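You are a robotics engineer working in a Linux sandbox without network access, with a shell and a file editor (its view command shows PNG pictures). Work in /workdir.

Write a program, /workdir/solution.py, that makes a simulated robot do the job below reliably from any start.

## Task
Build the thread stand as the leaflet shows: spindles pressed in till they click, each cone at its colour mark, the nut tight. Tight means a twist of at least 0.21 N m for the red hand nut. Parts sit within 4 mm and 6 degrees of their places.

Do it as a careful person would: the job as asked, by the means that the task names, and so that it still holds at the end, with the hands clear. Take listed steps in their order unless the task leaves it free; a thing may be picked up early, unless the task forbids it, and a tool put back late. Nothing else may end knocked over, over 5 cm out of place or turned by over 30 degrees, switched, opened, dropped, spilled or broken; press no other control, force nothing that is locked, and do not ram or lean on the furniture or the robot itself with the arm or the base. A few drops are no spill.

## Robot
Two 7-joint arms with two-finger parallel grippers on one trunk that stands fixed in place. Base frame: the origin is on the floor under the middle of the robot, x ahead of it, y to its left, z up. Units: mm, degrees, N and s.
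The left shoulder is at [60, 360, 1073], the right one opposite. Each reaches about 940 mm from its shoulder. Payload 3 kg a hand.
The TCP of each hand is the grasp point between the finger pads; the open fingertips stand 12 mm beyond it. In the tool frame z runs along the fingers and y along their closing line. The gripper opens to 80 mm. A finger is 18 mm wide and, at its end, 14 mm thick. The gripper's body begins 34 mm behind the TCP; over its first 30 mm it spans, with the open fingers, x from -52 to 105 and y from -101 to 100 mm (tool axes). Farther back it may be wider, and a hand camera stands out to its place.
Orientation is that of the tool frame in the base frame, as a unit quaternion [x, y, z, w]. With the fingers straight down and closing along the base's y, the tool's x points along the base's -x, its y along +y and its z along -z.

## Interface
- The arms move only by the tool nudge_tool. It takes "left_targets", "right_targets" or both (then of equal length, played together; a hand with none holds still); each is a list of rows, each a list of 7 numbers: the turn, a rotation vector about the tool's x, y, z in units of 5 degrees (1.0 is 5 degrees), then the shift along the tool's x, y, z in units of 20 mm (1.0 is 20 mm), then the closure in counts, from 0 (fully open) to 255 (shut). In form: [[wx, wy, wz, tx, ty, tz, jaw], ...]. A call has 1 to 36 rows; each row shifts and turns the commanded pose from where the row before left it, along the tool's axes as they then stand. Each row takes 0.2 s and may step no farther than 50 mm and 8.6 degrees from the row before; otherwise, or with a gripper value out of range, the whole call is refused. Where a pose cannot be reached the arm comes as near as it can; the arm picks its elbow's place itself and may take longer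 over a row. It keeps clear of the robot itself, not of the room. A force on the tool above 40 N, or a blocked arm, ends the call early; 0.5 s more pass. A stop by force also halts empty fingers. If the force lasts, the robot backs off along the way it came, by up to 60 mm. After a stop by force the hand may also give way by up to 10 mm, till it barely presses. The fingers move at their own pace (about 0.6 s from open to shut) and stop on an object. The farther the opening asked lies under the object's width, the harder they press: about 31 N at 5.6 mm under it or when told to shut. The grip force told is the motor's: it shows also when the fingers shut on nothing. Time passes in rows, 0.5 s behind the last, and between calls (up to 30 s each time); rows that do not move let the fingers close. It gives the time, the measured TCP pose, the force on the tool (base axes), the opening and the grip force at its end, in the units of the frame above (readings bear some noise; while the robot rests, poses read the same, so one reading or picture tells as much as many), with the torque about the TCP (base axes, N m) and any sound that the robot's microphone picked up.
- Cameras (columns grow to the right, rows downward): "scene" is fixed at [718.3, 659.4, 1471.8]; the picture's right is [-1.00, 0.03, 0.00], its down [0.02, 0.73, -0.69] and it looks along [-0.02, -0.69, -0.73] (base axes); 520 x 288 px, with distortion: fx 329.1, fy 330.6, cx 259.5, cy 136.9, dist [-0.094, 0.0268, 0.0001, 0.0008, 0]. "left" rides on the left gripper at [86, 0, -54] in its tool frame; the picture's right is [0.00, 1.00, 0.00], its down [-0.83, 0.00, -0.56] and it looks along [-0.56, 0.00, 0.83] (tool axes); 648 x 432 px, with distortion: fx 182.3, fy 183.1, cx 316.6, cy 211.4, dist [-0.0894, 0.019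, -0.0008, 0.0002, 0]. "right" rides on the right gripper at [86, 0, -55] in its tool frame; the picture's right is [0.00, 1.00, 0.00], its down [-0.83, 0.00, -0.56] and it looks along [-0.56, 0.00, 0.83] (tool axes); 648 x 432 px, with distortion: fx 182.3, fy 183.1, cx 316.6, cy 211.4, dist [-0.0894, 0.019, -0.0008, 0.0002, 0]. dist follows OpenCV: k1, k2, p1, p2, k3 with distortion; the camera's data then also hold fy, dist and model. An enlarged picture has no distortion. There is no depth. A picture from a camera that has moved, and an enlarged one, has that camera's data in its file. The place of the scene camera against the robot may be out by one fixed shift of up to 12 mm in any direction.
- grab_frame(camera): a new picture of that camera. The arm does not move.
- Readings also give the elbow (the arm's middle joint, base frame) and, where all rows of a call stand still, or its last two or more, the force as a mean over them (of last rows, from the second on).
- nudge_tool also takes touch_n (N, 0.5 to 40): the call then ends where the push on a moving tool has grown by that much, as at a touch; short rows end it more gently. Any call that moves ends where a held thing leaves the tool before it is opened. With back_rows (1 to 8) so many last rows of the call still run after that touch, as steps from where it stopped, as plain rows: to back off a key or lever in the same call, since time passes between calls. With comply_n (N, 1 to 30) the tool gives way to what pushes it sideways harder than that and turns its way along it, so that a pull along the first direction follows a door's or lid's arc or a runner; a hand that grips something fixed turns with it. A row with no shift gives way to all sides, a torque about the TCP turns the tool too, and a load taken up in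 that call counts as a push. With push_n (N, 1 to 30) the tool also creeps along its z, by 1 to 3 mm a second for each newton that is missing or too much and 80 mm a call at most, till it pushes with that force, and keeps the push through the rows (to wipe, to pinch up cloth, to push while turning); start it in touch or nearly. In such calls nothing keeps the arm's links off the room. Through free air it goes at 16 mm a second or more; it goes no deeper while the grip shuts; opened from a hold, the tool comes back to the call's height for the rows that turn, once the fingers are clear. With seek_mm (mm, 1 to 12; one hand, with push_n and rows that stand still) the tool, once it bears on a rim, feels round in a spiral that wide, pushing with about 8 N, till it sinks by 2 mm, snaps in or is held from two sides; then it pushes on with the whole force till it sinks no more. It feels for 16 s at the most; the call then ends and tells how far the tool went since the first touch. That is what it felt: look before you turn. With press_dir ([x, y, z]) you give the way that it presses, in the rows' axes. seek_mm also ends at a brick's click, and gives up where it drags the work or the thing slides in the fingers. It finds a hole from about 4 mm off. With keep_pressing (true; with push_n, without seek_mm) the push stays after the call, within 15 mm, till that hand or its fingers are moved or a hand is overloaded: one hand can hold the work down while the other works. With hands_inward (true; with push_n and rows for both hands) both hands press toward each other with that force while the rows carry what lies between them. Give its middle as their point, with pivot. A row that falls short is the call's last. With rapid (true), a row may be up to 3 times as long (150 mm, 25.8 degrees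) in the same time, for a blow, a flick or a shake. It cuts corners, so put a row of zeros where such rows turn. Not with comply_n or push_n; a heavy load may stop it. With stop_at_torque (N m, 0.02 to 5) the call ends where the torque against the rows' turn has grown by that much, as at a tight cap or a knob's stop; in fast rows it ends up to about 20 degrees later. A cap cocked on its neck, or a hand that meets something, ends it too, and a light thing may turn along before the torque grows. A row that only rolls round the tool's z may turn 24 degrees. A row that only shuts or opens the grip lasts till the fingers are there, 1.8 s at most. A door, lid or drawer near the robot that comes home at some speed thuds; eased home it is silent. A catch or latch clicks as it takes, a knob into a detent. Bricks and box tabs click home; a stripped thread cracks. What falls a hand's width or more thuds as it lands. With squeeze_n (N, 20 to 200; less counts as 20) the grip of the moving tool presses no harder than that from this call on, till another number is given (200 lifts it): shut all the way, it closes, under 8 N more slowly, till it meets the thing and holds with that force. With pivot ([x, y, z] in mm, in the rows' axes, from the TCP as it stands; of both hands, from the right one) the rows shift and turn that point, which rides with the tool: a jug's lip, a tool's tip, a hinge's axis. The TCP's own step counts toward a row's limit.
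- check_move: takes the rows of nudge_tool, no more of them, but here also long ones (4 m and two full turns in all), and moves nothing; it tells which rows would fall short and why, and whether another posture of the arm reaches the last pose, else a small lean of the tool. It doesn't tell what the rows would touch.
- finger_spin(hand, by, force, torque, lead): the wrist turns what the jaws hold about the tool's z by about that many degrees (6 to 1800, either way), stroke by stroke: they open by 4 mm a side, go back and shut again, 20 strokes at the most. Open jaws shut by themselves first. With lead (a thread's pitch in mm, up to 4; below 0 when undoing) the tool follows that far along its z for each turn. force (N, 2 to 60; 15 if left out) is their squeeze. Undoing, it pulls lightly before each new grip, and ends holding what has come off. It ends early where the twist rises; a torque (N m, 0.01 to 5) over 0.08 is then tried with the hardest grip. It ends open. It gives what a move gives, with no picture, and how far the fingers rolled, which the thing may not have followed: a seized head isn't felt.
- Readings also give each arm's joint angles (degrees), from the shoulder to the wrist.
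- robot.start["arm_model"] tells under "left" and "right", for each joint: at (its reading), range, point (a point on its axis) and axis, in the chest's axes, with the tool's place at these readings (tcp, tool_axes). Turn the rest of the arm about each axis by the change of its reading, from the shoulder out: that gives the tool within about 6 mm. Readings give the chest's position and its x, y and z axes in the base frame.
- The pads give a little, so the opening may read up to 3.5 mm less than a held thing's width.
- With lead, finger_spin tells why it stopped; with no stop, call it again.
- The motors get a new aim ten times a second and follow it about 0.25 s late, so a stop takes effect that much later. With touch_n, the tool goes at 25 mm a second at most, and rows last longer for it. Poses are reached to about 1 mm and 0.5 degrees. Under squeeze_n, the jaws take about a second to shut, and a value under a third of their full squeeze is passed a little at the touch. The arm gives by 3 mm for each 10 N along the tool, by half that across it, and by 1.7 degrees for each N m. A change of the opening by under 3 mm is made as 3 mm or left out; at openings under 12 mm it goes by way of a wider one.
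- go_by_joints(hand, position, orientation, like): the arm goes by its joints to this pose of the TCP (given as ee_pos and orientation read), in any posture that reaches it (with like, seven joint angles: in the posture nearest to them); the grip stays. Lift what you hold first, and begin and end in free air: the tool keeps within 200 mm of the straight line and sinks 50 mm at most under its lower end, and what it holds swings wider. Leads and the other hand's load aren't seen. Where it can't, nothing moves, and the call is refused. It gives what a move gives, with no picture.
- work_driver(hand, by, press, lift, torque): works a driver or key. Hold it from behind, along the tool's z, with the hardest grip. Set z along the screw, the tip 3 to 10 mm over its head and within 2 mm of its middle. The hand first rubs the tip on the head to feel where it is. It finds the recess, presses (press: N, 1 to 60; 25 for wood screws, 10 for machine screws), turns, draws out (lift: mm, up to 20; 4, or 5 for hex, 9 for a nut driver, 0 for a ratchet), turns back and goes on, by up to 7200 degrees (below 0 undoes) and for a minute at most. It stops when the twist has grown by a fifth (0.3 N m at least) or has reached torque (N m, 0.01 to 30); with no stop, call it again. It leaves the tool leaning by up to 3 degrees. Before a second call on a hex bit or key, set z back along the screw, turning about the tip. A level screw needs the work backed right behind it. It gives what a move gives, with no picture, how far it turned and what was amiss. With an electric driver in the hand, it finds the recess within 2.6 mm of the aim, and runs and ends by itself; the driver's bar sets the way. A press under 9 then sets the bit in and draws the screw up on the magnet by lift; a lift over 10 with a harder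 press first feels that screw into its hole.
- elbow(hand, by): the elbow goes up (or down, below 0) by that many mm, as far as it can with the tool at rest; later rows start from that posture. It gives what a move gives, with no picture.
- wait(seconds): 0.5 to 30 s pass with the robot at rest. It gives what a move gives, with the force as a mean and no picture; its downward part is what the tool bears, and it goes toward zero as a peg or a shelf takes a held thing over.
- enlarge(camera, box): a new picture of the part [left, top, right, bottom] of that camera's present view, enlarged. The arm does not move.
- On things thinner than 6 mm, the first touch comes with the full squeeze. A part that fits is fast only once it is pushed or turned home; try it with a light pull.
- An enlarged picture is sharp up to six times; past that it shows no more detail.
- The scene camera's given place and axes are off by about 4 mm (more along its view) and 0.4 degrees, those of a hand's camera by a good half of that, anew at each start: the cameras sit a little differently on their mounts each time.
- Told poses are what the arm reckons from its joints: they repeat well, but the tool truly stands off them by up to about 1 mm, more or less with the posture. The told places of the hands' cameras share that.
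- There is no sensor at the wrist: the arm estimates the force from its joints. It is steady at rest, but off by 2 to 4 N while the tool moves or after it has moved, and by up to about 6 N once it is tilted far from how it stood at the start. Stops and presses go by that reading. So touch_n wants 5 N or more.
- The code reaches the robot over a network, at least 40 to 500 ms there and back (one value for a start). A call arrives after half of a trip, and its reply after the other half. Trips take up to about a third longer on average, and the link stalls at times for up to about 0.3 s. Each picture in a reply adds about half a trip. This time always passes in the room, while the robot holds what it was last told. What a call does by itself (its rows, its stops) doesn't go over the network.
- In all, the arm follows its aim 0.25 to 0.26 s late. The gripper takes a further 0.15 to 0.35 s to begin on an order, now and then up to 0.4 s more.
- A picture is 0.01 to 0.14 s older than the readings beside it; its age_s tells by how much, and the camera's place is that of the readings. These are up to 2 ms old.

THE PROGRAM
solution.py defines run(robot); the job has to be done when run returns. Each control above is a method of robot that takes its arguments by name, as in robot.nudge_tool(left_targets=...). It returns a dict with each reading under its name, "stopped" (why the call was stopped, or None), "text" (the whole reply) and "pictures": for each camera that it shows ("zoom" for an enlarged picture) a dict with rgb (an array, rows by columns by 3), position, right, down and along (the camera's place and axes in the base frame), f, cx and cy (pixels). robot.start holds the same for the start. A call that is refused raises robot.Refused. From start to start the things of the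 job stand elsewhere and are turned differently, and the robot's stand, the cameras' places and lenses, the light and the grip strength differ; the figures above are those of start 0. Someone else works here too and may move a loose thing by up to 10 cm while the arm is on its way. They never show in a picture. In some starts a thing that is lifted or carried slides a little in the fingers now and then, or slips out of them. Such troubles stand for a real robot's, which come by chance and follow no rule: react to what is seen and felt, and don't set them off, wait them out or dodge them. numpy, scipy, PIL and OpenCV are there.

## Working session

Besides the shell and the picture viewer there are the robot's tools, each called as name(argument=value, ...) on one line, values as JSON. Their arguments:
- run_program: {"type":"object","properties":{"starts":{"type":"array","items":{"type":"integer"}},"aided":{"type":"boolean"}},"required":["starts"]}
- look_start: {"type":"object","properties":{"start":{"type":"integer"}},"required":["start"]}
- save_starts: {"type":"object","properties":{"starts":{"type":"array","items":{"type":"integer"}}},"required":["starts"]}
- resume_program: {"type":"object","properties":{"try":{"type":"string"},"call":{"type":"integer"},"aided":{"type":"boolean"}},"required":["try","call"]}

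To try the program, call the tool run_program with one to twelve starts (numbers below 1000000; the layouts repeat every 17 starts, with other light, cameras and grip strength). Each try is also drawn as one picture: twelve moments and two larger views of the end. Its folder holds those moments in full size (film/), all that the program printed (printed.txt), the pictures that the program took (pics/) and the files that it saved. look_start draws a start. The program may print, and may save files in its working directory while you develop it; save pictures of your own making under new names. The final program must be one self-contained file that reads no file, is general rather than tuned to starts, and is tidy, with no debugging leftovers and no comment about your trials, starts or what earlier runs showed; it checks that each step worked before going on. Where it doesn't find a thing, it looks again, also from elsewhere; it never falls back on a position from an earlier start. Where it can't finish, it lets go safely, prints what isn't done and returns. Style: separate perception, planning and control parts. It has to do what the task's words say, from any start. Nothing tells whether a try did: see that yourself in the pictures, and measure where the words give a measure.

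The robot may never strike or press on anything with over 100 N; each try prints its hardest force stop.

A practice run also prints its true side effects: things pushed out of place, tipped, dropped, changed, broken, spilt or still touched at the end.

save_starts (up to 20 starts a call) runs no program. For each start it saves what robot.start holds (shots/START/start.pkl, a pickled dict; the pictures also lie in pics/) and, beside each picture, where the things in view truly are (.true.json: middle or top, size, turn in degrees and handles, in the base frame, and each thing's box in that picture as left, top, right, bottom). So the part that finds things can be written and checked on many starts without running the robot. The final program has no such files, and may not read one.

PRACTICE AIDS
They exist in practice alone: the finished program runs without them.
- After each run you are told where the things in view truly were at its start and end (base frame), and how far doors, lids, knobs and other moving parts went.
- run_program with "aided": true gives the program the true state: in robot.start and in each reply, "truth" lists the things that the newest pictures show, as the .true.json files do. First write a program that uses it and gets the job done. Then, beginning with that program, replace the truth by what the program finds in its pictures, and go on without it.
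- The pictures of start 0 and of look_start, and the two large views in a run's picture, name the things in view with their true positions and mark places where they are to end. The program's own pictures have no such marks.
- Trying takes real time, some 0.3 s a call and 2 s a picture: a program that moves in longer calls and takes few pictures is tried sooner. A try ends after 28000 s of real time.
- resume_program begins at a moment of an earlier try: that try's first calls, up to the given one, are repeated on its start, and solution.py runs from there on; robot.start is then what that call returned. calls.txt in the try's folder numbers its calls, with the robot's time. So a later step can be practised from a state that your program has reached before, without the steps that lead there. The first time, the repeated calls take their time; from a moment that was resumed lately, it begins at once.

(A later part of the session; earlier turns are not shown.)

```bash
cd /workdir && sed -n 1,280p src/e_job.py
```

```text
@dataclass
class Hold:
    """A part in the fingers, and the pose at which it was taken.

    Its foot is given in the tool frame; it is level at the hand's lean, and turned against its yaw.
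    """
    thing: Thing
    origin: np.ndarray
    foot: np.ndarray
    lean: float
    turn: float = 0.0

    @property
    def in_sight(self):
        return self.lean < 60 and self.thing.kind in HANDLING

    def pose(self, place, yaw):
        pose = np.r_[place, yaw, self.lean]
        return shifted(pose, -attitude(pose).apply(self.foot))

    def cargo(self):
        """Points over the part's two ends, also where it would be after a slide, in the tool frame."""
        kind = self.thing.kind
        points = turned(underside(kind), self.turn)
        points = np.vstack([points + height * UP for height in (-sag(kind), 0, HEIGHT[kind])])
        return self.foot + attitude((0, 0, 0, 0, self.lean)).inv().apply(points)


PARK = (700.0, 480.0, 1050.0, 20.0, 20.0)
LOOKOUTS = ((690.0, 230.0, 1010.0, 0.0, 25.0), (800.0, 330.0, 1020.0, 0.0, 35.0),
            (640.0, 50.0, 1020.0, -10.0, 15.0), (660.0, 400.0, 1020.0, 10.0, 10.0))
PROBES = (((0, 0), (0, 0)), ((0, 0), (1.3, 0), (-1.3, 0), (0, 1.3), (0, -1.3)),
          ((0, 0), (2.6, 0), (-2.6, 0), (1.3, 1.3), (-1.3, -1.3), (1.3, -1.3), (-1.3, 1.3)))
TRIES, REPEATS = 16, 3


class Builder:
    """Does the steps of the leaflet, checking each and trying again where one fails."""

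    def __init__(self, robot):
        self.robot, self.scene, self.underway = robot, Scene(), False
        self.arms = {side: Arm(robot, side) for side in ("left", "right")}
        self.linkages = {side: arm.linkage for side, arm in self.arms.items()}

    def insist(self, action, *arguments):
        """Does something that can simply be done again if it fails."""
        for _ in range(REPEATS - 1):
            try:
                return action(*arguments)
            except (Trouble, self.robot.Refused) as trouble:
                print(f"Trying again: {trouble}.")
        return action(*arguments)

    # -------------------------------------------------------------- getting about
    def unwind(self, arm):
        """Takes an arm high over the work and into its usual posture."""
        height = 1170.0 if arm.hold else 1100.0
        arm.follow(np.r_[arm.pose[:2], height, arm.pose[3:]])
        arm.take_posture(arm.own((*LOOKOUTS[0][:2], height, *LOOKOUTS[0][3:])))

    def travel(self, arm, pose, extra=()):
        if arm.cramped:
            self.unwind(arm)
        cargo = arm.hold and arm.hold.cargo()
        route = plan_route(self.scene, arm.linkage, arm.pose, pose, arm.gap, cargo, extra)
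        arm.move(*route, pace=25.0 if arm.hold else 40.0, turn_pace=6.0 if arm.hold else 7.5)

    def park(self, arm):
        """Takes a hand aside, with its elbow up and out of the other arm's way."""
        if np.abs(arm.wanted - arm.own(PARK)).max() > 1:
            self.travel(arm, arm.own(PARK))
            if abs(arm.joints[2]) > 45:
                arm.take_posture(arm.own(PARK))

    def use(self, side):
        """The arm of this side with its elbow up, once the other is out of its way."""
        arm = self.arms[side]
        self.park(self.arms["right" if side == "left" else "left"])
        if abs(arm.joints[2]) > 70 and not arm.hold:
            self.unwind(arm)
        return arm

    def nearer_arm(self, place):
        return self.use("left" if place[1] > 0 else "right")

    # -------------------------------------------------------------- looking
    def survey(self, arm, area=WORK_AREA):
        view = arm.wide()
        self.scene.notice(find_parts(view, area, self.scene.fitted), view, area)
        return view

    def look_from(self, arm, pose, area=WORK_AREA):
        pose[2] = safe_height(self.scene, arm.linkage, pose[None], 80.0)
        self.travel(arm, pose)
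        arm.grip(80.0)
        return self.survey(arm, area)

    def look_at(self, arm, place, height, reach=150.0):
        return self.look_from(arm, plan_look(arm.linkage, place, height), around(place, reach))

    def look_around(self):
        """Yields views of the table from one place after another."""
        for lookout, side in itertools.product(LOOKOUTS, self.arms):
            arm = self.use(side)
            yield self.look_from(arm, arm.own(lookout))

    def get_ready(self):
        """Turns the hands, calibrates their cameras and finds the base and the parts."""
        for arm in self.arms.values():
            arm.move(arm.own((640.0, 260.0, 1030.0, 90.0, 0.0)), arm.own(LOOKOUTS[0]), rest=2)
        for arm in self.arms.values():
            arm.camera.calibrate_on_fingers(80.0)
            arm.camera.wood = table_tone(arm.wide())
        views = [self.survey(arm) for arm in self.arms.values()]
        self.scene.leaflet = next(filter(None, map(find_leaflet, views)), None)
        self.locate_base(views)
        self.insist(self.locate_rack)
        for side in self.arms:
            self.insist(self.calibrate, side)

    def locate_base(self, views):
        """Finds the base. If it is covered now, it counts as being where it was seen last."""
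        found = next(filter(None, map(find_base, itertools.chain(views, self.look_around()))), None)
        if found:
            self.scene.move_base(*found)
        elif not self.scene.base:
            raise Lost("the base is nowhere to be seen")

    def locate_rack(self):
        """Looks down on the spindles till their row shows the rack and the mast."""
        scene = self.scene
        for _ in itertools.chain([None], self.look_around()):
            if scene.parts("spindle"):
                middle = np.median([spindle.place for spindle in scene.parts("spindle")], axis=0)
                view = self.look_at(self.nearer_arm(middle), middle, 1030.0)
                found = find_rack(view, scene.parts("spindle"))
                if found:
                    return scene.set_rack(*found)
        raise Lost("the rack of spindles is nowhere to be seen")

    def calibrate(self, side):
        """Sights the mast's socket from two heights, which gives the camera's tilt and the base's place."""
        arm, socket, sightings = self.use(side), self.scene.goal("mast", 0.0).guide, []
        for height in (TABLE + 260.0, TABLE + 90.0):
            self.travel(arm, overhead(socket.place, height, arm.linkage.azimuth(socket.place), 35.0))
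            sightings.append((arm.sight(socket), arm.pose[2]))
        (far, top), (near, bottom) = sightings
        if far and near:
            arm.camera.calibrate_on_parallax(arm.rotation, top - bottom, far.place - near.place)
            self.scene.base.place = self.scene.base.place + near.place - socket.place

    def sight_placed(self, arm, part):
        """Looks whether a part stands where it should, with the camera straight over it."""
        if part.kind == "holder":
            return arm.sight(Thing("seated holder", part.place), least=0.55)
        return arm.sight(part, sinks=(0, -7) if part.kind == "nut" else ())

    def examine_standing(self, guess):
        """Looks closely at what may be a stray rod, and notes it if it is one."""
        scene, arm = self.scene, self.nearer_arm(guess.place)
        pose = plan_look(arm.linkage, guess.place, guess.place[2] + HEIGHT[guess.kind] + 40)
        pose[2] = safe_height(scene, arm.linkage, pose[None], arm.gap, extra=[guess])
        self.travel(arm, pose, [guess])
        thing = arm.sight(guess, 14.0, (12, -12), turn=12.0, least=0.5)
        if thing and not any(apart(thing.place, other.place) < 9 for other in scene.loose + scene.fitted):
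            scene.loose.append(thing)

    def examine_dropped(self, guess):
        """Looks closely at what may be a fallen or tumbled part, and notes it if it is one."""
        scene, arm = self.scene, self.nearer_arm(guess.place)
        view = self.look_at(arm, guess.place, TABLE + 135.0 + 0.3 * HEIGHT[guess.part])
        part, colour, area = guess.part, guess.colour, around(guess.place, 130)
        guess = scene.lacks(part, colour) and spot_dropped(view, part, colour, area,
                                                           scene.landmarks(part, colour))
        if not guess:
            return None
        guess.place[2] = scene.footing(guess)
        thing = arm.sight_dropped(scene.bed(guess))
        if thing:
            scene.fallen.append(scene.bed(thing))
        return thing

    def search(self, kind, colour, first_views):
        """Looks over the table anew, and goes on while a part is missing, upright or on its side."""
        scene, mistaken = self.scene, []
        for number, view in enumerate(itertools.chain(first_views, self.look_around())):
            area, known = around(view.origin, 330), scene.landmarks(kind, colour) + mistaken
            if scene.lacks(kind, colour) and kind == "cone":
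                scene.loose += find_misplaced(view, [scene.goal(kind, y, colour).thing for y in STATIONS])
            if scene.lacks(kind, colour) and kind in ROD_TOPS:
                guess = spot_standing(view, kind, area, known, scene.footing)
                if guess:
                    self.examine_standing(guess)
                    mistaken.append(guess)
            if scene.lacks(kind, colour) and kind in TAPERS:
                guess = spot_dropped(view, kind, colour, area, known)
                if guess and not self.examine_dropped(guess):
                    mistaken.append(guess)
            if number and not scene.lacks(kind, colour):
                return

    # -------------------------------------------------------------- taking
    def pick(self, arm, transfer):
        """Goes over an upright part, looks whether it is still there and free, and takes it."""
        thing, grip, yaw = transfer.thing, transfer.grip, transfer.pick[3]
        scene, handling = self.scene, HANDLING[thing.kind]
        arm.grip(handling.opening)
        hover = transfer.pick.copy()
        hover[2] = thing.place[2] + HEIGHT[thing.kind] + FINGERTIP_DROP + 14
        hover[2] = safe_height(scene, arm.linkage, hover[None], arm.opening, without=thing)
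        self.travel(arm, hover)
        self.survey(arm, around(thing.place, 170))
        seen = thing in scene.loose and (arm.sight(thing) or arm.sight(thing, sinks=(0, -12, -24)))
        if not seen:
            scene.doubt(thing)
            raise Trouble(f"the {thing.name} is no longer where it was")
        if handling.faces:
            yaw += wrap(seen.yaw - yaw, 90)
        thing.place, thing.yaw = seen.place, seen.yaw
        pose = grip.pose(thing.place, yaw)
        if not has_room(scene, arm.linkage, pose, thing):
            raise Trouble(f"there is no longer room for the hand at the {thing.name}")
        self.take(arm, thing, pose)
        scene.loose.remove(thing)

    def descend(self, arm, pose, feel=0.0):
        """Goes down round a thing to a pose, or up to feel mm farther, till just off the table."""
        start = arm.wanted[2]
        arm.settle(np.r_[pose[:2], start, pose[3:]])
        if arm.lower(pose[2] + feel / 3, touch=8.0, pace=5.0) and feel:
            arm.lower(pose[2] - feel, pace=1.0)
        if arm.pose[2] > pose[2] + (4.5 if feel else 2.5):
            arm.rise(start - arm.pose[2])
            raise Trouble("the hand met something on its way down")
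        if feel:
            arm.rise(0.8)

    def close(self, arm, hold, least, most):
        """Shuts the fingers on a part whose width lies between least and most."""
        opening = arm.opening
        arm.grip(0.0)
        if not least < arm.gap < most:
            arm.grip(opening)
            arm.rise(30.0)
            raise Trouble(f"the fingers did not close on the {hold.thing.name}")
        arm.hold, arm.clicked = hold, False

    def take(self, arm, thing, pose):
        """Grips an upright part. A rod that leans in the rack still has its foot in the hole."""
        self.descend(arm, pose)
        hole, width = self.scene.hole_of(thing), HANDLING[thing.kind].width
        foot = hole.place if hole and apart(hole.place, thing.place) > 5 else thing.place
        slant = np.degrees((thing.place - foot) @ heading(pose[3]) / HEIGHT[thing.kind])
        hold = Hold(thing, pose, arm.in_tool(foot) * (1, 0, 1), arm.pose[4] + slant, thing.yaw - pose[3])
        self.close(arm, hold, width - 4.5, width + 4.5)

    def take_dropped(self, arm, transfer):
        """Grips a fallen or tumbled part, and notes the hold as it will be when the part is put down."""
        thing, pose, part = transfer.thing, transfer.pick, transfer.goal.thing
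        arm.grip(transfer.opening)
        hover = shifted(pose, 20 * UP)
        hover[2] = safe_height(self.scene, arm.linkage, hover[None], arm.opening, doubt=0.0)
        self.travel(arm, hover)
        self.scene.fallen.remove(thing)
        radius, taper = TAPERS[thing.part]
        tumbled = thing.kind.startswith("tumbled")
        self.descend(arm, pose, 6.0 if radius < 10 else 3.0 * tumbled)
        if tumbled:
            level, middle = attitude(transfer.release).inv(), thing.point(z=HEIGHT[thing.kind] / 2)
            foot = arm.in_tool(middle) * (1, 0, 1) - level.apply(HEIGHT[thing.kind] / 2 * UP)
            hold = Hold(part, pose, foot, transfer.release[4])
        elif part.kind == thing.kind:
            foot = arm.in_tool(transfer.grip.place(pose)) * (1, 0, 1)
            hold = Hold(part, pose, foot, arm.pose[4], part.yaw - transfer.release[3])
        else:
            foot = thing.point(-HEIGHT[thing.part] / 2, 0.0, radius)
            hold = Hold(part, pose, arm.in_tool(foot) * (1, 0, 1), arm.pose[4] + 90 + taper)
        self.close(arm, hold, 1.1 * radius, arm.opening - 7)

    # -------------------------------------------------------------- putting
```

```bash
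cd /workdir && sed -n 280,550p src/e_job.py
```

```text
    # -------------------------------------------------------------- putting
    def check_hold(self, arm, to_foot):
        """Measures anew where the part sits in the fingers."""
        hold = arm.hold
        kind, upright = hold.thing.kind, attitude((0, 0, 0, 0, hold.lean))
        expected = Thing(kind, upright.apply(hold.foot), hold.turn)
        sinks = (0, 12, 24, 36) if HEIGHT[kind] > 50 else (3,)
        foot = (arm.sight_held(expected, hold.lean, 8.0, sinks) or expected).place
        if (to_foot or apart(foot, expected.place) > 3) and f"{kind} foot" in OUTLINES:
            end = arm.sight_held(Thing(f"{kind} foot", foot), hold.lean, 6.0)
            if end:
                hold.lean -= np.degrees((end.place[0] - foot[0]) / HEIGHT[kind])
                foot = end.place
        hold.foot = upright.inv().apply(foot)

    def aim(self, arm, transfer, closely):
        """Brings the part beside its goal, and measures both the goal and the hold from there."""
        goal, hold, yaw = transfer.goal, arm.hold, transfer.release[3]
        kind, place = goal.thing.kind, goal.thing.place
        aside = (-28, 28 * np.sign(heading(yaw)[1])) if kind == "bar" else (-SHAPES[kind][0][4] - 22, 0)
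        aside = turned((*aside, 0), yaw) * bool(goal.guide and hold.in_sight)
        pose = hold.pose(np.r_[place[:2], goal.mouth + 12 + sag(kind)] + aside, yaw)
        pose[2] = safe_height(self.scene, arm.linkage, pose[None], arm.gap, hold.cargo(), 0.0)
        self.travel(arm, pose)
        if hold.in_sight:
            self.check_hold(arm, closely or kind == "mast")
            seen = arm.sight(goal.guide, 9.0) if goal.guide else goal.thing
            if not seen:
                raise Trouble(f"the place for the {kind} is not where it was")
            place[:2] = seen.place[:2]

    def put(self, arm, transfer):
        """Carries the held part to its goal and lowers it, feeling round where it does not go in."""
        goal, hold, yaw = transfer.goal, arm.hold, transfer.release[3]
        part = goal.thing
        lowest = transfer.release[2] - transfer.grip.above
        enough = goal.mouth - 2.5 if part.kind == "nut" else lowest + 3

        def pose(height, offset=(0.0, 0.0)):
            return hold.pose(np.r_[part.place[:2] + turned((*offset, 0), yaw)[:2], height], yaw)

        arm.rise(45.0 if hold.thing.place[2] > TABLE + 1 else 10.0, pace=6.0)
        for round_, offsets in enumerate(PROBES):
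            self.aim(arm, transfer, round_ > 0)
            arm.move(pose(max(goal.mouth + 12, arm.locate(hold.foot)[2])), rest=0)
            for offset in offsets:
                arm.settle(pose(max(goal.mouth, lowest) + (5 if goal.guide else 20), offset), hold.foot)
                arm.lower(pose(lowest - 3 * (lowest < part.place[2] + 0.5))[2])
                if not goal.guide or arm.locate(hold.foot)[2] < enough:
                    return
                arm.rise(goal.mouth + 5 - arm.locate(hold.foot)[2])
        raise Trouble(f"the {part.kind} does not go in")

    def let_go(self, arm, part, clear=TABLE):
        """Opens the fingers, rises over the height clear, and brings the camera over the part."""
        arm.hold = None
        arm.grip(HANDLING[part.part].opening + 10 * (part.kind != part.part))
        height = max(clear, part.place[2] + HEIGHT[part.kind], arm.pose[2] - 20) + FINGERTIP_DROP + 14
        usual = 15 < arm.wanted[4] < 60
        stops = np.array([arm.wanted, overhead(part.place, height, *arm.wanted[3:]) if usual else arm.wanted])
        stops[:, 2] = height
        stops[:, 2] = safe_height(self.scene, arm.linkage, stops, arm.opening, extra=[part])
        arm.move(*stops, pace=14.0)
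        if not usual:
            self.travel(arm, plan_look(arm.linkage, part.place, stops[0, 2] + 20), [part])

    def press_home(self, arm):
        """Pushes the held spindle down, a little harder each time. Returns whether it clicked."""
        start, pose = arm.pose, arm.wanted
        while not arm.clicked and arm.force[2] < 32 and pose[2] > start[2] - 40:
            pose = shifted(pose, np.r_[0.6 * (start - arm.pose)[:2], -3.0])
            arm.follow(pose, pace=1.5)
        arm.follow(np.r_[start[:2], arm.pose[2], arm.wanted[3:]], pace=4.0)
        return arm.clicked

    def tighten(self, arm):
        """Turns the held nut down stroke by stroke, till the pads slip on it with twist to spare.

        The twist of slipping pads swings with the nut's twelve flats, so the strokes end at three angles.
        """
        hold, axis = arm.hold, self.scene.goal("nut", 0.0).thing.place
        yaws = arm.pose[3] + np.arange(-100, 101, 5.0)
        first, last = stroke_range(arm.linkage, np.array([hold.pose(axis + 8 * UP, yaw) for yaw in yaws]))
        height, turns, twists = arm.locate(hold.foot)[2] - axis[2], 0.0, []
        arm.hold = None
        while turns < THREAD_TURNS + 3.5 and len(twists) < 80:
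            end = yaws[first] + 10 * (len(twists) % 3)
            stroke = np.linspace(arm.wanted[3], end, int(abs(arm.wanted[3] - end) / 8) + 2)
            place = axis + (height - 2.5 * (turns < 1.4)) * UP
            arm.play(np.array([hold.pose(place, yaw) for yaw in stroke]), rest=1)
            loaded, turns = arm.twist, turns + (stroke[0] - arm.pose[3]) / 360
            arm.grip(HANDLING["nut"].opening)
            twists.append(loaded - arm.twist)
            if turns > THREAD_TURNS + 0.6 and sorted(twists[-6:])[-2] > 1.3 * TIGHT:
                break
            height = 3.5 if turns < 1.4 else 1.0
            arm.move(hold.pose(axis + height * UP, yaws[last]), turn_pace=8.4, rest=0)
            arm.grip(0.0)
        return max(twists[-9:]) >= TIGHT

    def straighten(self, arm, grip, nut):
        """Turns mast and bar back within the play of the socket, which tightening has taken up.

        It stops a little short of straight, so as not to load the nut in the way that undoes it.
        """
        axis, bar = self.scene.goal("nut", 0.0).thing.place, self.scene.goal("bar", 0.0).thing
        for _ in range(3):
            bar.place[:2] = nut.place[:2]
            seen = arm.sight(bar, 4.0, behind=[nut], turn=9.0)
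            skew = wrap(seen.yaw - bar.yaw, 180) if seen else 0.0
            if abs(skew) < 3.2 and apart(nut.place, axis) < 2.5:
                return
            nut.place[2] = axis[2]
            pose = grip.pose(nut.place, arm.linkage.azimuth(axis))
            self.take(arm, nut, pose)
            hold, arm.hold, nut.place = arm.hold, None, axis.copy()
            arm.follow(hold.pose(axis, pose[3] - np.clip(skew + 1.5, -4, 4)), pace=1.0, turn_pace=1.0, rest=3)
            self.let_go(arm, nut)
            nut = self.sight_placed(arm, nut) or nut

    def finish(self, arm, transfer, final):
        """Makes the part fast where that is called for, lets it go and checks that it is in its place."""
        part, fast = transfer.goal.thing, True
        if final and part.kind == "spindle":
            fast, part.place[2] = self.press_home(arm), TABLE + SPINDLE_HOME
        if final and part.kind == "nut":
            fast = self.tighten(arm)
        self.let_go(arm, part, transfer.goal.mouth)
        seen = self.sight_placed(arm, part)
        if not seen:
            raise Trouble(f"the {part.name} is not where it was put")
        if not fast or seen.place[2] > part.place[2] + 4:
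            raise Trouble(f"the {part.name} is not fast yet")
        if final and part.kind == "nut":
            self.straighten(arm, transfer.grip, seen)
        (self.scene.fitted if final else self.scene.loose).append(part)

    # -------------------------------------------------------------- the steps
    def rescue(self, thing):
        """Stands a fallen part up, or lays it where that can be done. Returns whether a hand could."""
        scene = self.scene
        scene.fallen.remove(thing)
        thing = self.examine_dropped(thing)
        if not thing:
            raise Trouble("the fallen part is no longer where it was")
        transfer = plan_rescue(scene, self.linkages, thing)
        if not transfer:
            return False
        arm, part = self.use(transfer.grip.side), transfer.goal.thing
        part.colour = thing.colour
        self.take_dropped(arm, transfer)
        self.put(arm, transfer)
        if part.kind == thing.kind:
            self.let_go(arm, part)
            self.examine_dropped(part)
        else:
            self.finish(arm, transfer, False)
        return True

    def attempt(self, goal):
        """Moves one part, to its goal or on the way there."""
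        scene, kind, colour = self.scene, goal.thing.kind, goal.thing.colour
        if any(self.rescue(thing) for thing in scene.dropped(kind, colour)):
            return
        things = scene.parts(kind, colour)
        there = [thing for thing in things if apart(thing.place, goal.thing.place) < 10]
        strays = [thing for thing in things if kind in ROD_TOPS and not scene.hole_of(thing)]
        transfer = (plan_next(scene, self.linkages, there or strays, goal)
                    or plan_next(scene, self.linkages, things, goal))
        for thing in things + scene.dropped(kind, colour):
            transfer = transfer or plan_clearing(scene, self.linkages, thing, goal)
        if not transfer:
            for thing in things if kind in TILTS else ():
                scene.doubt(thing)
            raise Trouble(f"no {goal.thing.name} is to be had")
        arm = self.use(transfer.grip.side)
        transfer.goal.thing.colour = transfer.thing.colour
        self.pick(arm, transfer)
        self.underway = transfer.goal is goal
        if not (there and self.underway):
            self.put(arm, transfer)
        self.finish(arm, transfer, self.underway)

    def put_back(self, arm):
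        """Sets a squat part on the free table, where it comes to lie flat, and any other where it was."""
        hold = arm.hold
        spare = hold.thing.kind in TILTS and plan_set_down(self.scene, arm.linkage, hold)
        if spare:
            hold.thing.place, hold.origin = spare
        pose = hold.origin.copy()
        pose[2] = safe_height(self.scene, arm.linkage, pose[None], arm.gap, hold.cargo(), 0.0)
        self.travel(arm, pose)
        arm.lower(hold.origin[2] - 2)
        self.let_go(arm, hold.thing)
        if hold.in_sight:
            self.scene.loose.append(hold.thing)

    def free_hand(self, arm):
        """Takes back what the hand still holds, and opens it."""
        if arm.hold and arm.gap > 4:
            self.put_back(arm)
        arm.hold = None
        arm.grip(min(max(arm.opening, arm.gap + 14), 80.0))

    def recover(self, goal):
        """Frees the hands after a mishap, and finds out where the part and the base are now."""
        scene, part, views = self.scene, goal.thing, []
        for arm in [arm for arm in self.arms.values() if arm.hold or arm.opening == 0]:
            self.free_hand(arm)
            views.append(self.look_at(arm, arm.pose[:3], max(arm.pose[2], 1010.0), 300.0))
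        if self.underway:
            arm = self.nearer_arm(part.place)
            views.append(self.look_at(arm, scene.base.place, 1030.0))
            self.locate_base(views[-1:])
            top = max(goal.mouth, part.place[2] + HEIGHT[part.kind], TABLE + 150)
            self.travel(arm, plan_look(arm.linkage, part.place, top + 35))
            if self.sight_placed(arm, part):
                (scene.loose if part.kind in ("spindle", "nut") else scene.fitted).append(part)
            self.underway = False
        self.search(part.kind, part.colour, views)

    def fit(self, kind, station=0.0, colour=""):
        """Fits one part. It gives up once the same trouble keeps coming back."""
        scene, count, troubles, troubled = self.scene, len(self.scene.fitted), [], False
        for _ in range(TRIES):
            try:
                if troubled:
                    self.recover(scene.goal(kind, station, colour))
                troubled = False
                if len(scene.fitted) == count:
                    self.attempt(scene.goal(kind, station, colour))
            except (Trouble, self.robot.Refused) as trouble:
                troubled, troubles = True, [*troubles, str(trouble)]
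                if troubles.count(str(trouble)) > REPEATS:
                    raise Lost(trouble) from None
                print(f"Trying again: {trouble}.")
            if len(scene.fitted) > count and not troubled:
                self.underway = False
                return
        raise Lost(f"the {scene.goal(kind, station, colour).thing.name} could not be fitted")

    def steps(self):
        """The kind, station and colour of each part, in the leaflet's order."""
        cones = sorted(self.scene.marks.items(), key=lambda mark: mark[1])
        return [*((kind, station) for kind in ("spindle", "plate", "holder") for station in STATIONS),
                *(("cone", station, colour) for colour, station in cones),
                ("mast",), ("bar",), ("nut",)]

    def withdraw(self):
        """Sets down whatever is still held, and takes the hands clear of the work."""
        for arm in sorted(self.arms.values(), key=lambda arm: arm.opening):
            try:
                if arm.hold or arm.opening == 0:
                    self.insist(self.free_hand, arm)
                self.insist(self.park, arm)
            except (Trouble, self.robot.Refused) as trouble:
                print(f"The {arm.side} hand could not be taken clear: {trouble}.")


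def run(robot):
    """Builds the stand, takes the hands clear and tells what, if anything, is left undone."""
    builder = Builder(robot)
    try:
        builder.get_ready()
        for step in builder.steps():
            builder.fit(*step)
    except Exception as reason:
        print(f"Giving up: {reason}.")
    builder.withdraw()
    missing = builder.scene.still_to_fit()
    print(f"Not fitted: {', '.join(missing)}." if missing else "The thread stand is built.")
```

```bash
cd /workdir && sed -n 1,330p src/c_plan.py
```

```text
# ================================================================== planning
@dataclass(frozen=True)
class Handling:
    """How a kind of part is taken. A hold is the TCP's distance behind its axis and above its foot."""
    width: float
    opening: float
    holds: tuple
    leans: tuple = (20, 25, 30, 35, 40)
    faces: tuple = ()


HANDLING = {
    "spindle": Handling(10, 24, ((0, 76), (0, 88)), (25, 30, 35, 40, 50)),
    "plate": Handling(56, 69, ((1, 16.5), (4, 16.5))),
    "holder": Handling(29.5, 44, ((0, 26), (4, 26))),
    "cone": Handling(40, 56, ((0, 88), (0, 98))),
    "mast": Handling(16, 32, ((0, 168),), (40, 45), (0, 90, 180, 270)),
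    "bar": Handling(22, 38, ((0, 17), (20, 17), (40, 17)), (20, 30, 35, 40), (90, 270)),
    "nut": Handling(30, 44, ((1, 17),), (30, 35, 40)),
}

# A fallen part is taken this far from its foot, by a hand that leans back and then tips it up.
RIGHTING_HOLDS = {"spindle": 72.0, "holder": 20.0, "cone": 80.0, "mast": 135.0}
RIGHTING_LEAN = -24.0


def sag(kind):
    """How far a part may slide down in the fingers and still be held."""
    return 30.0 if HEIGHT[kind] > 50 else 4.0


def headroom(balls, obstacles, margins):
    """How far each set of balls (x, y, z, radius) must rise to clear the obstacles by each margin."""
    need, lowest = np.zeros((len(margins), len(balls))), balls[..., 2] - balls[..., 3]
    rows, columns = np.nonzero(lowest < obstacles[:, 6].max() + max(margins))
    balls, lowest = balls[rows, columns], lowest[rows, columns]
    for prism in obstacles:
        low = np.flatnonzero(lowest < prism[6] + max(margins))
        distance = np.maximum(side_distance(balls[low], prism), 0)
        for lifts, margin in zip(need, margins):
            slack = (balls[low, 3] + margin) ** 2 - distance ** 2
            over = low[slack > 0]
            np.maximum.at(lifts, rows[over], prism[6] + np.sqrt(slack[slack > 0]) - balls[over, 2])
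    return need


def hand_balls(opening):
    """The hand as points and balls (x, y, z, radius) in the tool frame."""
    balls = [(90, 0, -66, 20), (66, 0, -75, 8), (54, 0, -80, 8), (42, 0, -85, 8),
             (0, 0, -135, 46), (0, 0, -170, 50), (0, 0, -207, 55)]
    for z, x, part, side in itertools.product(range(12, -31, -7), (-9, 0, 9), (0, 0.5, 1), (1, -1)):
        balls.append((x, side * (opening / 2 + part * np.interp(z, (-23, -6), (26, 14.5))), z, 0))
    for z, y in itertools.product((-36, -46, -58, -72, -88, -106), np.linspace(-101, 101, 31)):
        half = np.interp(z, (-106, -36), (31, 18.5))
        balls += [(x, y, z, 0) for x in np.linspace(-half, half, 6 if z == -36 else 2)]
    balls += [(*corner, 0) for corner in itertools.product(
        (-28, -40, -52), (-16, -8, 0, 8, 16), (-46, -58, -70, -82))]
    return np.array(balls, float)


class Linkage:
    """The kinematics of one arm, for telling beforehand what it can reach."""

    def __init__(self, start, side, pose):
        model, chest = start["arm_model"][side], np.array(start["chest axes"], float)
        self.joints = np.array(model["point"]) @ chest + start["chest position"]
        self.axes = np.array(model["axis"]) @ chest
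        self.rest, self.rest_pose = np.array(model["at"], float), pose
        self.low, self.high = np.array(model["range"], float).T

    def azimuth(self, poses):
        return bearing(poses[..., :3] - self.joints[0])

    def forward(self, angles):
        """Joint places, joint axes, TCP and tool axes for rows of joint angles."""
        turn, shift = np.tile(np.eye(3), (len(angles), 1, 1)), np.zeros((len(angles), 3))
        joints, axes = [], []
        for joint, axis, change in zip(self.joints, self.axes, np.radians(angles - self.rest).T):
            joints.append(turn @ joint + shift)
            axes.append(turn @ axis)
            turn = turn @ Rotation.from_rotvec(np.outer(change, axis)).as_matrix()
            shift = joints[-1] - turn @ joint
        return (np.stack(joints, 1), np.stack(axes, 1), turn @ self.rest_pose[:3] + shift,
                turn @ attitude(self.rest_pose).as_matrix())

    def solve(self, poses):
        """For each pose, with the elbow up: the strain of the posture (inf out of reach), its angles."""
        swing = self.azimuth(poses) - self.azimuth(self.rest_pose)
        angles = np.tile([0.0, 35.0, 0.0, 85.0, 0.0, 35.0, 0.0], (len(poses), 1))
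        angles[:, 0] = self.rest[0] + self.axes[0, 2] * swing
        angles[:, 6] = self.rest[6] + self.axes[6, 2] * (poses[:, 3] - self.rest_pose[3] - swing)
        wanted, elbow_up = attitude(poses).as_matrix(), 0.02 * np.eye(7)[[2] * len(poses), None]
        low, high = self.low + (5, 5, 5, 32, 5, 5, 5), self.high - 5
        for _ in range(30):
            stiffness = np.where((angles < low) | (angles > high), 0.3, 1e-3)
            angles = np.clip(angles, low, high)
            joints, axes, tcp, tool = self.forward(angles)
            twist = Rotation.from_matrix(wanted @ tool.swapaxes(1, 2)).as_rotvec()
            miss = np.c_[(poses[:, :3] - tcp) / 300, twist, -0.02 * np.radians(angles[:, 2])]
            slopes = np.concatenate([np.cross(axes, tcp[:, None] - joints) / 300, axes], 2)
            slopes = np.concatenate([slopes, elbow_up.swapaxes(1, 2)], 2)
            step = np.linalg.solve(slopes @ slopes.swapaxes(1, 2) + stiffness[:, None] * np.eye(7),
                                   slopes @ miss[..., None])[..., 0]
            angles = angles + np.clip(np.degrees(step), -20, 20)
        room = np.minimum(angles - low, high - angles)
        strain = 0.3 * np.maximum((12, 12, 12, 22, 12, 12, 12) - room, 0).sum(1)
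        strain += 0.05 * np.abs(angles[:, 2]) + 0.15 * np.maximum(5 - angles[:, 1], 0)
        return np.where(np.abs(miss[:, :6]).max(1) < 0.004, strain, np.inf), angles

    def body(self, poses, angles, opening):
        """The hand, wrist and forearm at each pose, as balls in the base frame."""
        hand, joints = hand_balls(opening), self.forward(angles)[0]
        places = hand[:, :3] @ attitude(poses).as_matrix().swapaxes(1, 2) + poses[:, None, :3]
        forearm = np.stack([joints[:, 5] + t * (joints[:, 3] - joints[:, 5])
                            for t in (0, 0.25, 0.5)], 1)
        radii = np.tile(np.r_[hand[:, 3], 70, 70, 60], (len(poses), 1))
        return np.dstack([np.concatenate([places, forearm], 1), radii])


@dataclass(frozen=True)
class Grip:
    """One way of holding a part: the hand, its lean, and where the TCP is on the part."""
    side: str
    lean: float
    behind: float
    above: float

    def pose(self, place, yaw):
        return np.r_[place + self.above * UP - self.behind * heading(yaw), yaw, self.lean]

    def place(self, pose):
        return pose[:3] - self.above * UP + self.behind * heading(pose[3])


def hand_yaws(linkage, thing, faces):
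    """The yaws at which a hand may hold a thing by these faces, or by any side if it has none."""
    if faces:
        return [thing.yaw + face + turn for face in faces
                for turn in (-720, -360, 0, 360) if abs(thing.yaw + face + turn) < 330]
    azimuth = linkage.azimuth(thing.place)
    return [thing.yaw + 5.0 * (round((azimuth - thing.yaw) / 5) + step) for step in range(-16, 17)]


def rate_poses(linkage, poses, opening, obstacles, rise):
    """The cost of being at each pose and rising from there, and how much higher the hand has room."""
    cost, angles = linkage.solve(poses)
    usable, lift = np.isfinite(cost), np.full(len(poses), np.inf)
    if usable.any():
        poses = poses[usable]
        tight, roomy, wide = headroom(linkage.body(poses, angles[usable], opening), obstacles, (3.5, 7, 14))
        cost[usable] = (np.maximum(cost[usable], linkage.solve(shifted(poses, rise * UP))[0])
                        + 0.12 * tight + 2.0 * (roomy > tight + 4) + 1.0 * (wide > tight + 11)
                        + 0.015 * np.abs(poses[:, 3] - linkage.azimuth(poses))
                        + 0.04 * np.maximum(np.abs(poses[:, 1] - linkage.joints[0, 1]) - 540, 0))
        lift[usable] = tight
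    return cost, lift


def rate_grips(linkage, side, thing, obstacles, rise, drop=0.0, handling=None, next_yaw=None):
    """The best way for each grip to be at a thing and rise from there: grip -> (cost, pose).

    Where the hand finds no room, it may stay up to drop mm higher. A wide turn to next_yaw costs extra.
    """
    handling, best = handling or HANDLING[thing.kind], {}
    options = [(Grip(side, lean, *hold), yaw) for lean in handling.leans
               for hold in handling.holds for yaw in hand_yaws(linkage, thing, handling.faces)]
    poses = np.array([grip.pose(thing.place, yaw) for grip, yaw in options])
    costs, lifts = rate_poses(linkage, poses, handling.opening, obstacles, rise)
    if next_yaw is not None:
        costs += 6.0 * (np.abs(poses[:, 3] - next_yaw) > WIDE_TURN)
    for (grip, _), pose, cost, lift in zip(options, poses, costs, lifts):
        cost += 0.1 * abs(grip.behind) + 0.5 * handling.holds.index((grip.behind, grip.above))
        if lift <= drop and cost < best.get(grip, (np.inf,))[0]:
            best[grip] = (cost, shifted(pose, lift * UP))
    return best


@dataclass
class Goal:
    """Where a part is to stand, and how it gets there.

    Its foot meets the stand at the height mouth, the guide is what to sight before that,
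    and the part may be let go up to drop mm above its seat.
    """
    thing: Thing
    mouth: float
    guide: Thing = None
    drop: float = 0.0


@dataclass
class Transfer:
    """The plan for moving a thing: the hand's poses for taking it and for letting it go."""
    thing: Thing
    goal: Goal
    grip: Grip
    pick: np.ndarray
    release: np.ndarray
    opening: float = 0.0


class Scene:
    """What is known to lie about, and what has been fitted to the base."""

    def __init__(self):
        self.base = self.rack = self.leaflet = None
        self.loose, self.fallen, self.fitted, self.doubted, self.holes, self.marks = [], [], [], [], [], {}

    def parts(self, kind, colour=""):
        return [thing for thing in self.loose if (thing.kind, thing.colour) == (kind, colour)]

    def lacks(self, kind, colour):
        known = sum((thing.part, thing.colour) == (kind, colour) for thing in self.things())
        return known < (1 if colour else COUNT[kind])

    def still_to_fit(self):
        fitted = [thing.kind for thing in self.fitted]
        counts = {kind: count - fitted.count(kind) for kind, count in COUNT.items()}
        return [f"{count} {kind}{'s' * (count > 1)}" for kind, count in counts.items() if count]

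    def things(self):
        return [*filter(None, (self.base, self.rack, self.leaflet)), *self.fitted, *self.loose, *self.fallen]

    def landmarks(self, kind, colour):
        """All that is known to be in sight, with the colour mark that looks like such a part."""
        station = self.marks[colour or ("red" if kind == "nut" else "white")]
        return [*self.things(), Thing("mark", self.base.point(MARK_X, station, BASE_TOP), self.base.yaw)]

    def dropped(self, kind, colour):
        return [thing for thing in self.fallen if (thing.part, thing.colour) == (kind, colour)]

    def without(self, things):
        others = copy.copy(self)
        others.loose, others.fallen = ([thing for thing in group if thing not in things]
                                       for group in (self.loose, self.fallen))
        return others

    def obstacles(self, without=None):
        return prisms([thing for thing in self.things() if thing is not without])

    def ground(self, without=None):
        """The obstacles and the table, for a hand that may go down till it touches them."""
        table = (700, 0, 0, 900, 900, 0, TABLE)
        return np.vstack([self.obstacles(without), table]) - (0, 0, 0, 0, 0, 0, 3)

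    def hole_of(self, thing):
        """The hole of the rack that a rod stands or leans in, if any."""
        return next((hole for hole in self.holes if hole.kind == thing.kind
                     and apart(hole.place, thing.place) < 0.16 * HEIGHT[thing.kind]), None)

    def footing(self, thing):
        """The height at which a dropped thing rests, if it is upright."""
        return TABLE + RACK_FLOOR if self.hole_of(thing) else floor(thing.place, self.obstacles(thing))

    def bed(self, thing):
        """Gives a fallen part the height and slope at which it rests on what lies under it."""
        if thing.kind.startswith("tumbled"):
            return thing
        spans, slopes = np.linspace(-0.45, 0.45, 31) * HEIGHT[thing.part], np.linspace(-0.6, 0.6, 25)
        points = thing.place + np.outer(spans, heading(thing.yaw))
        middles = (floor(points, self.obstacles(thing)) - np.outer(slopes, spans)).max(1)
        best = (middles + np.abs(slopes)).argmin()
        thing.place[2], thing.slope = middles[best], slopes[best]
        return thing

    def doubt(self, thing):
        """Forgets a part that was not to be had as it seemed to stand; it may have tumbled."""
        self.loose = [other for other in self.loose if other is not thing]
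        self.doubted.append(thing)

    def believes(self, thing):
        """Whether what a wide view takes for an upright part can be trusted to be one."""
        if thing.kind == "spindle":
            return not self.rack or self.hole_of(thing)
        props = prisms([other for other in self.things() if other.kind in ("base", "rack", "bar")])
        if thing.kind == "plate" and any(side_distance(thing.place, prism) < 29 for prism in props):
            return False
        return thing.kind not in TILTS or all(apart(other.place, thing.place) > 12
                                              for other in self.doubted + self.fallen
                                              if other.part == thing.kind)

    def notice(self, found, view, area):
        """Takes in what a view shows. A part found in a new place replaces one that it misses."""
        confirmed = []
        for thing in filter(self.believes, found):
            known = [other for other in self.parts(thing.kind, thing.colour)
                     if apart(other.place, thing.place) < 20]
            if known:
                known[0].place = thing.place
                known[0].yaw = thing.yaw if thing.kind == "bar" else known[0].yaw
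            else:
                self.loose.append(thing)
            confirmed += known or [thing]
        for thing in confirmed:
            kin = [other for other in self.loose + self.fitted if other.name == thing.name]
            missed = [other for other in self.parts(thing.kind, thing.colour)
                      if other not in confirmed and within(other.place, area)
                      and view.shows(other.point(z=HEIGHT[other.kind]))]
            if missed and len(kin) > (1 if thing.colour else COUNT[thing.kind]):
                self.loose.remove(missed[0])

    def set_rack(self, rack, parts):
        self.rack, self.holes = rack, copy.deepcopy(parts)
        self.loose = [thing for thing in self.loose if thing.kind != "spindle"] + parts

    def move_base(self, base, marks):
        """Notes where the base is; what is fitted to it goes along."""
        if self.base and apart(base.place, self.base.place) < 3 and abs(base.yaw - self.base.yaw) < 1:
            return
        for thing in self.fitted:
            thing.place = base.point(*turned(thing.place - self.base.place, -self.base.yaw))
            thing.yaw += base.yaw - self.base.yaw
        self.base, self.marks = base, self.marks or marks

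    def goal(self, kind, station, colour=""):
        """Where a part belongs on the stand."""
        def on_base(kind, z, colour=""):
            return Thing(kind, self.base.point(ROW_X, station, z), self.base.yaw, colour)

        if kind == "spindle":
            return Goal(on_base(kind, SPINDLE_LOOSE), TABLE + BOSS_TOP, on_base("boss", 0))
        if kind == "mast":
            return Goal(on_base(kind, MAST_HOME), TABLE + SOCKET_TOP, on_base("socket", 0))
        if kind in ("bar", "nut"):
            seat = MAST_HOME + BAR_SEAT + (HEIGHT["bar"] if kind == "nut" else 0)
            return Goal(on_base(kind, seat), TABLE + MAST_HOME + HEIGHT["mast"],
                        on_base("mast", MAST_HOME), 8.0 if kind == "nut" else 0.0)
        seat = BOSS_TOP + (0 if kind == "plate" else HEIGHT["plate"])
        return Goal(on_base(kind, seat, colour), TABLE + SPINDLE_HOME + HEIGHT["spindle"],
                    on_base("spindle", SPINDLE_HOME), 20.0 if kind == "cone" else 55.0)
```

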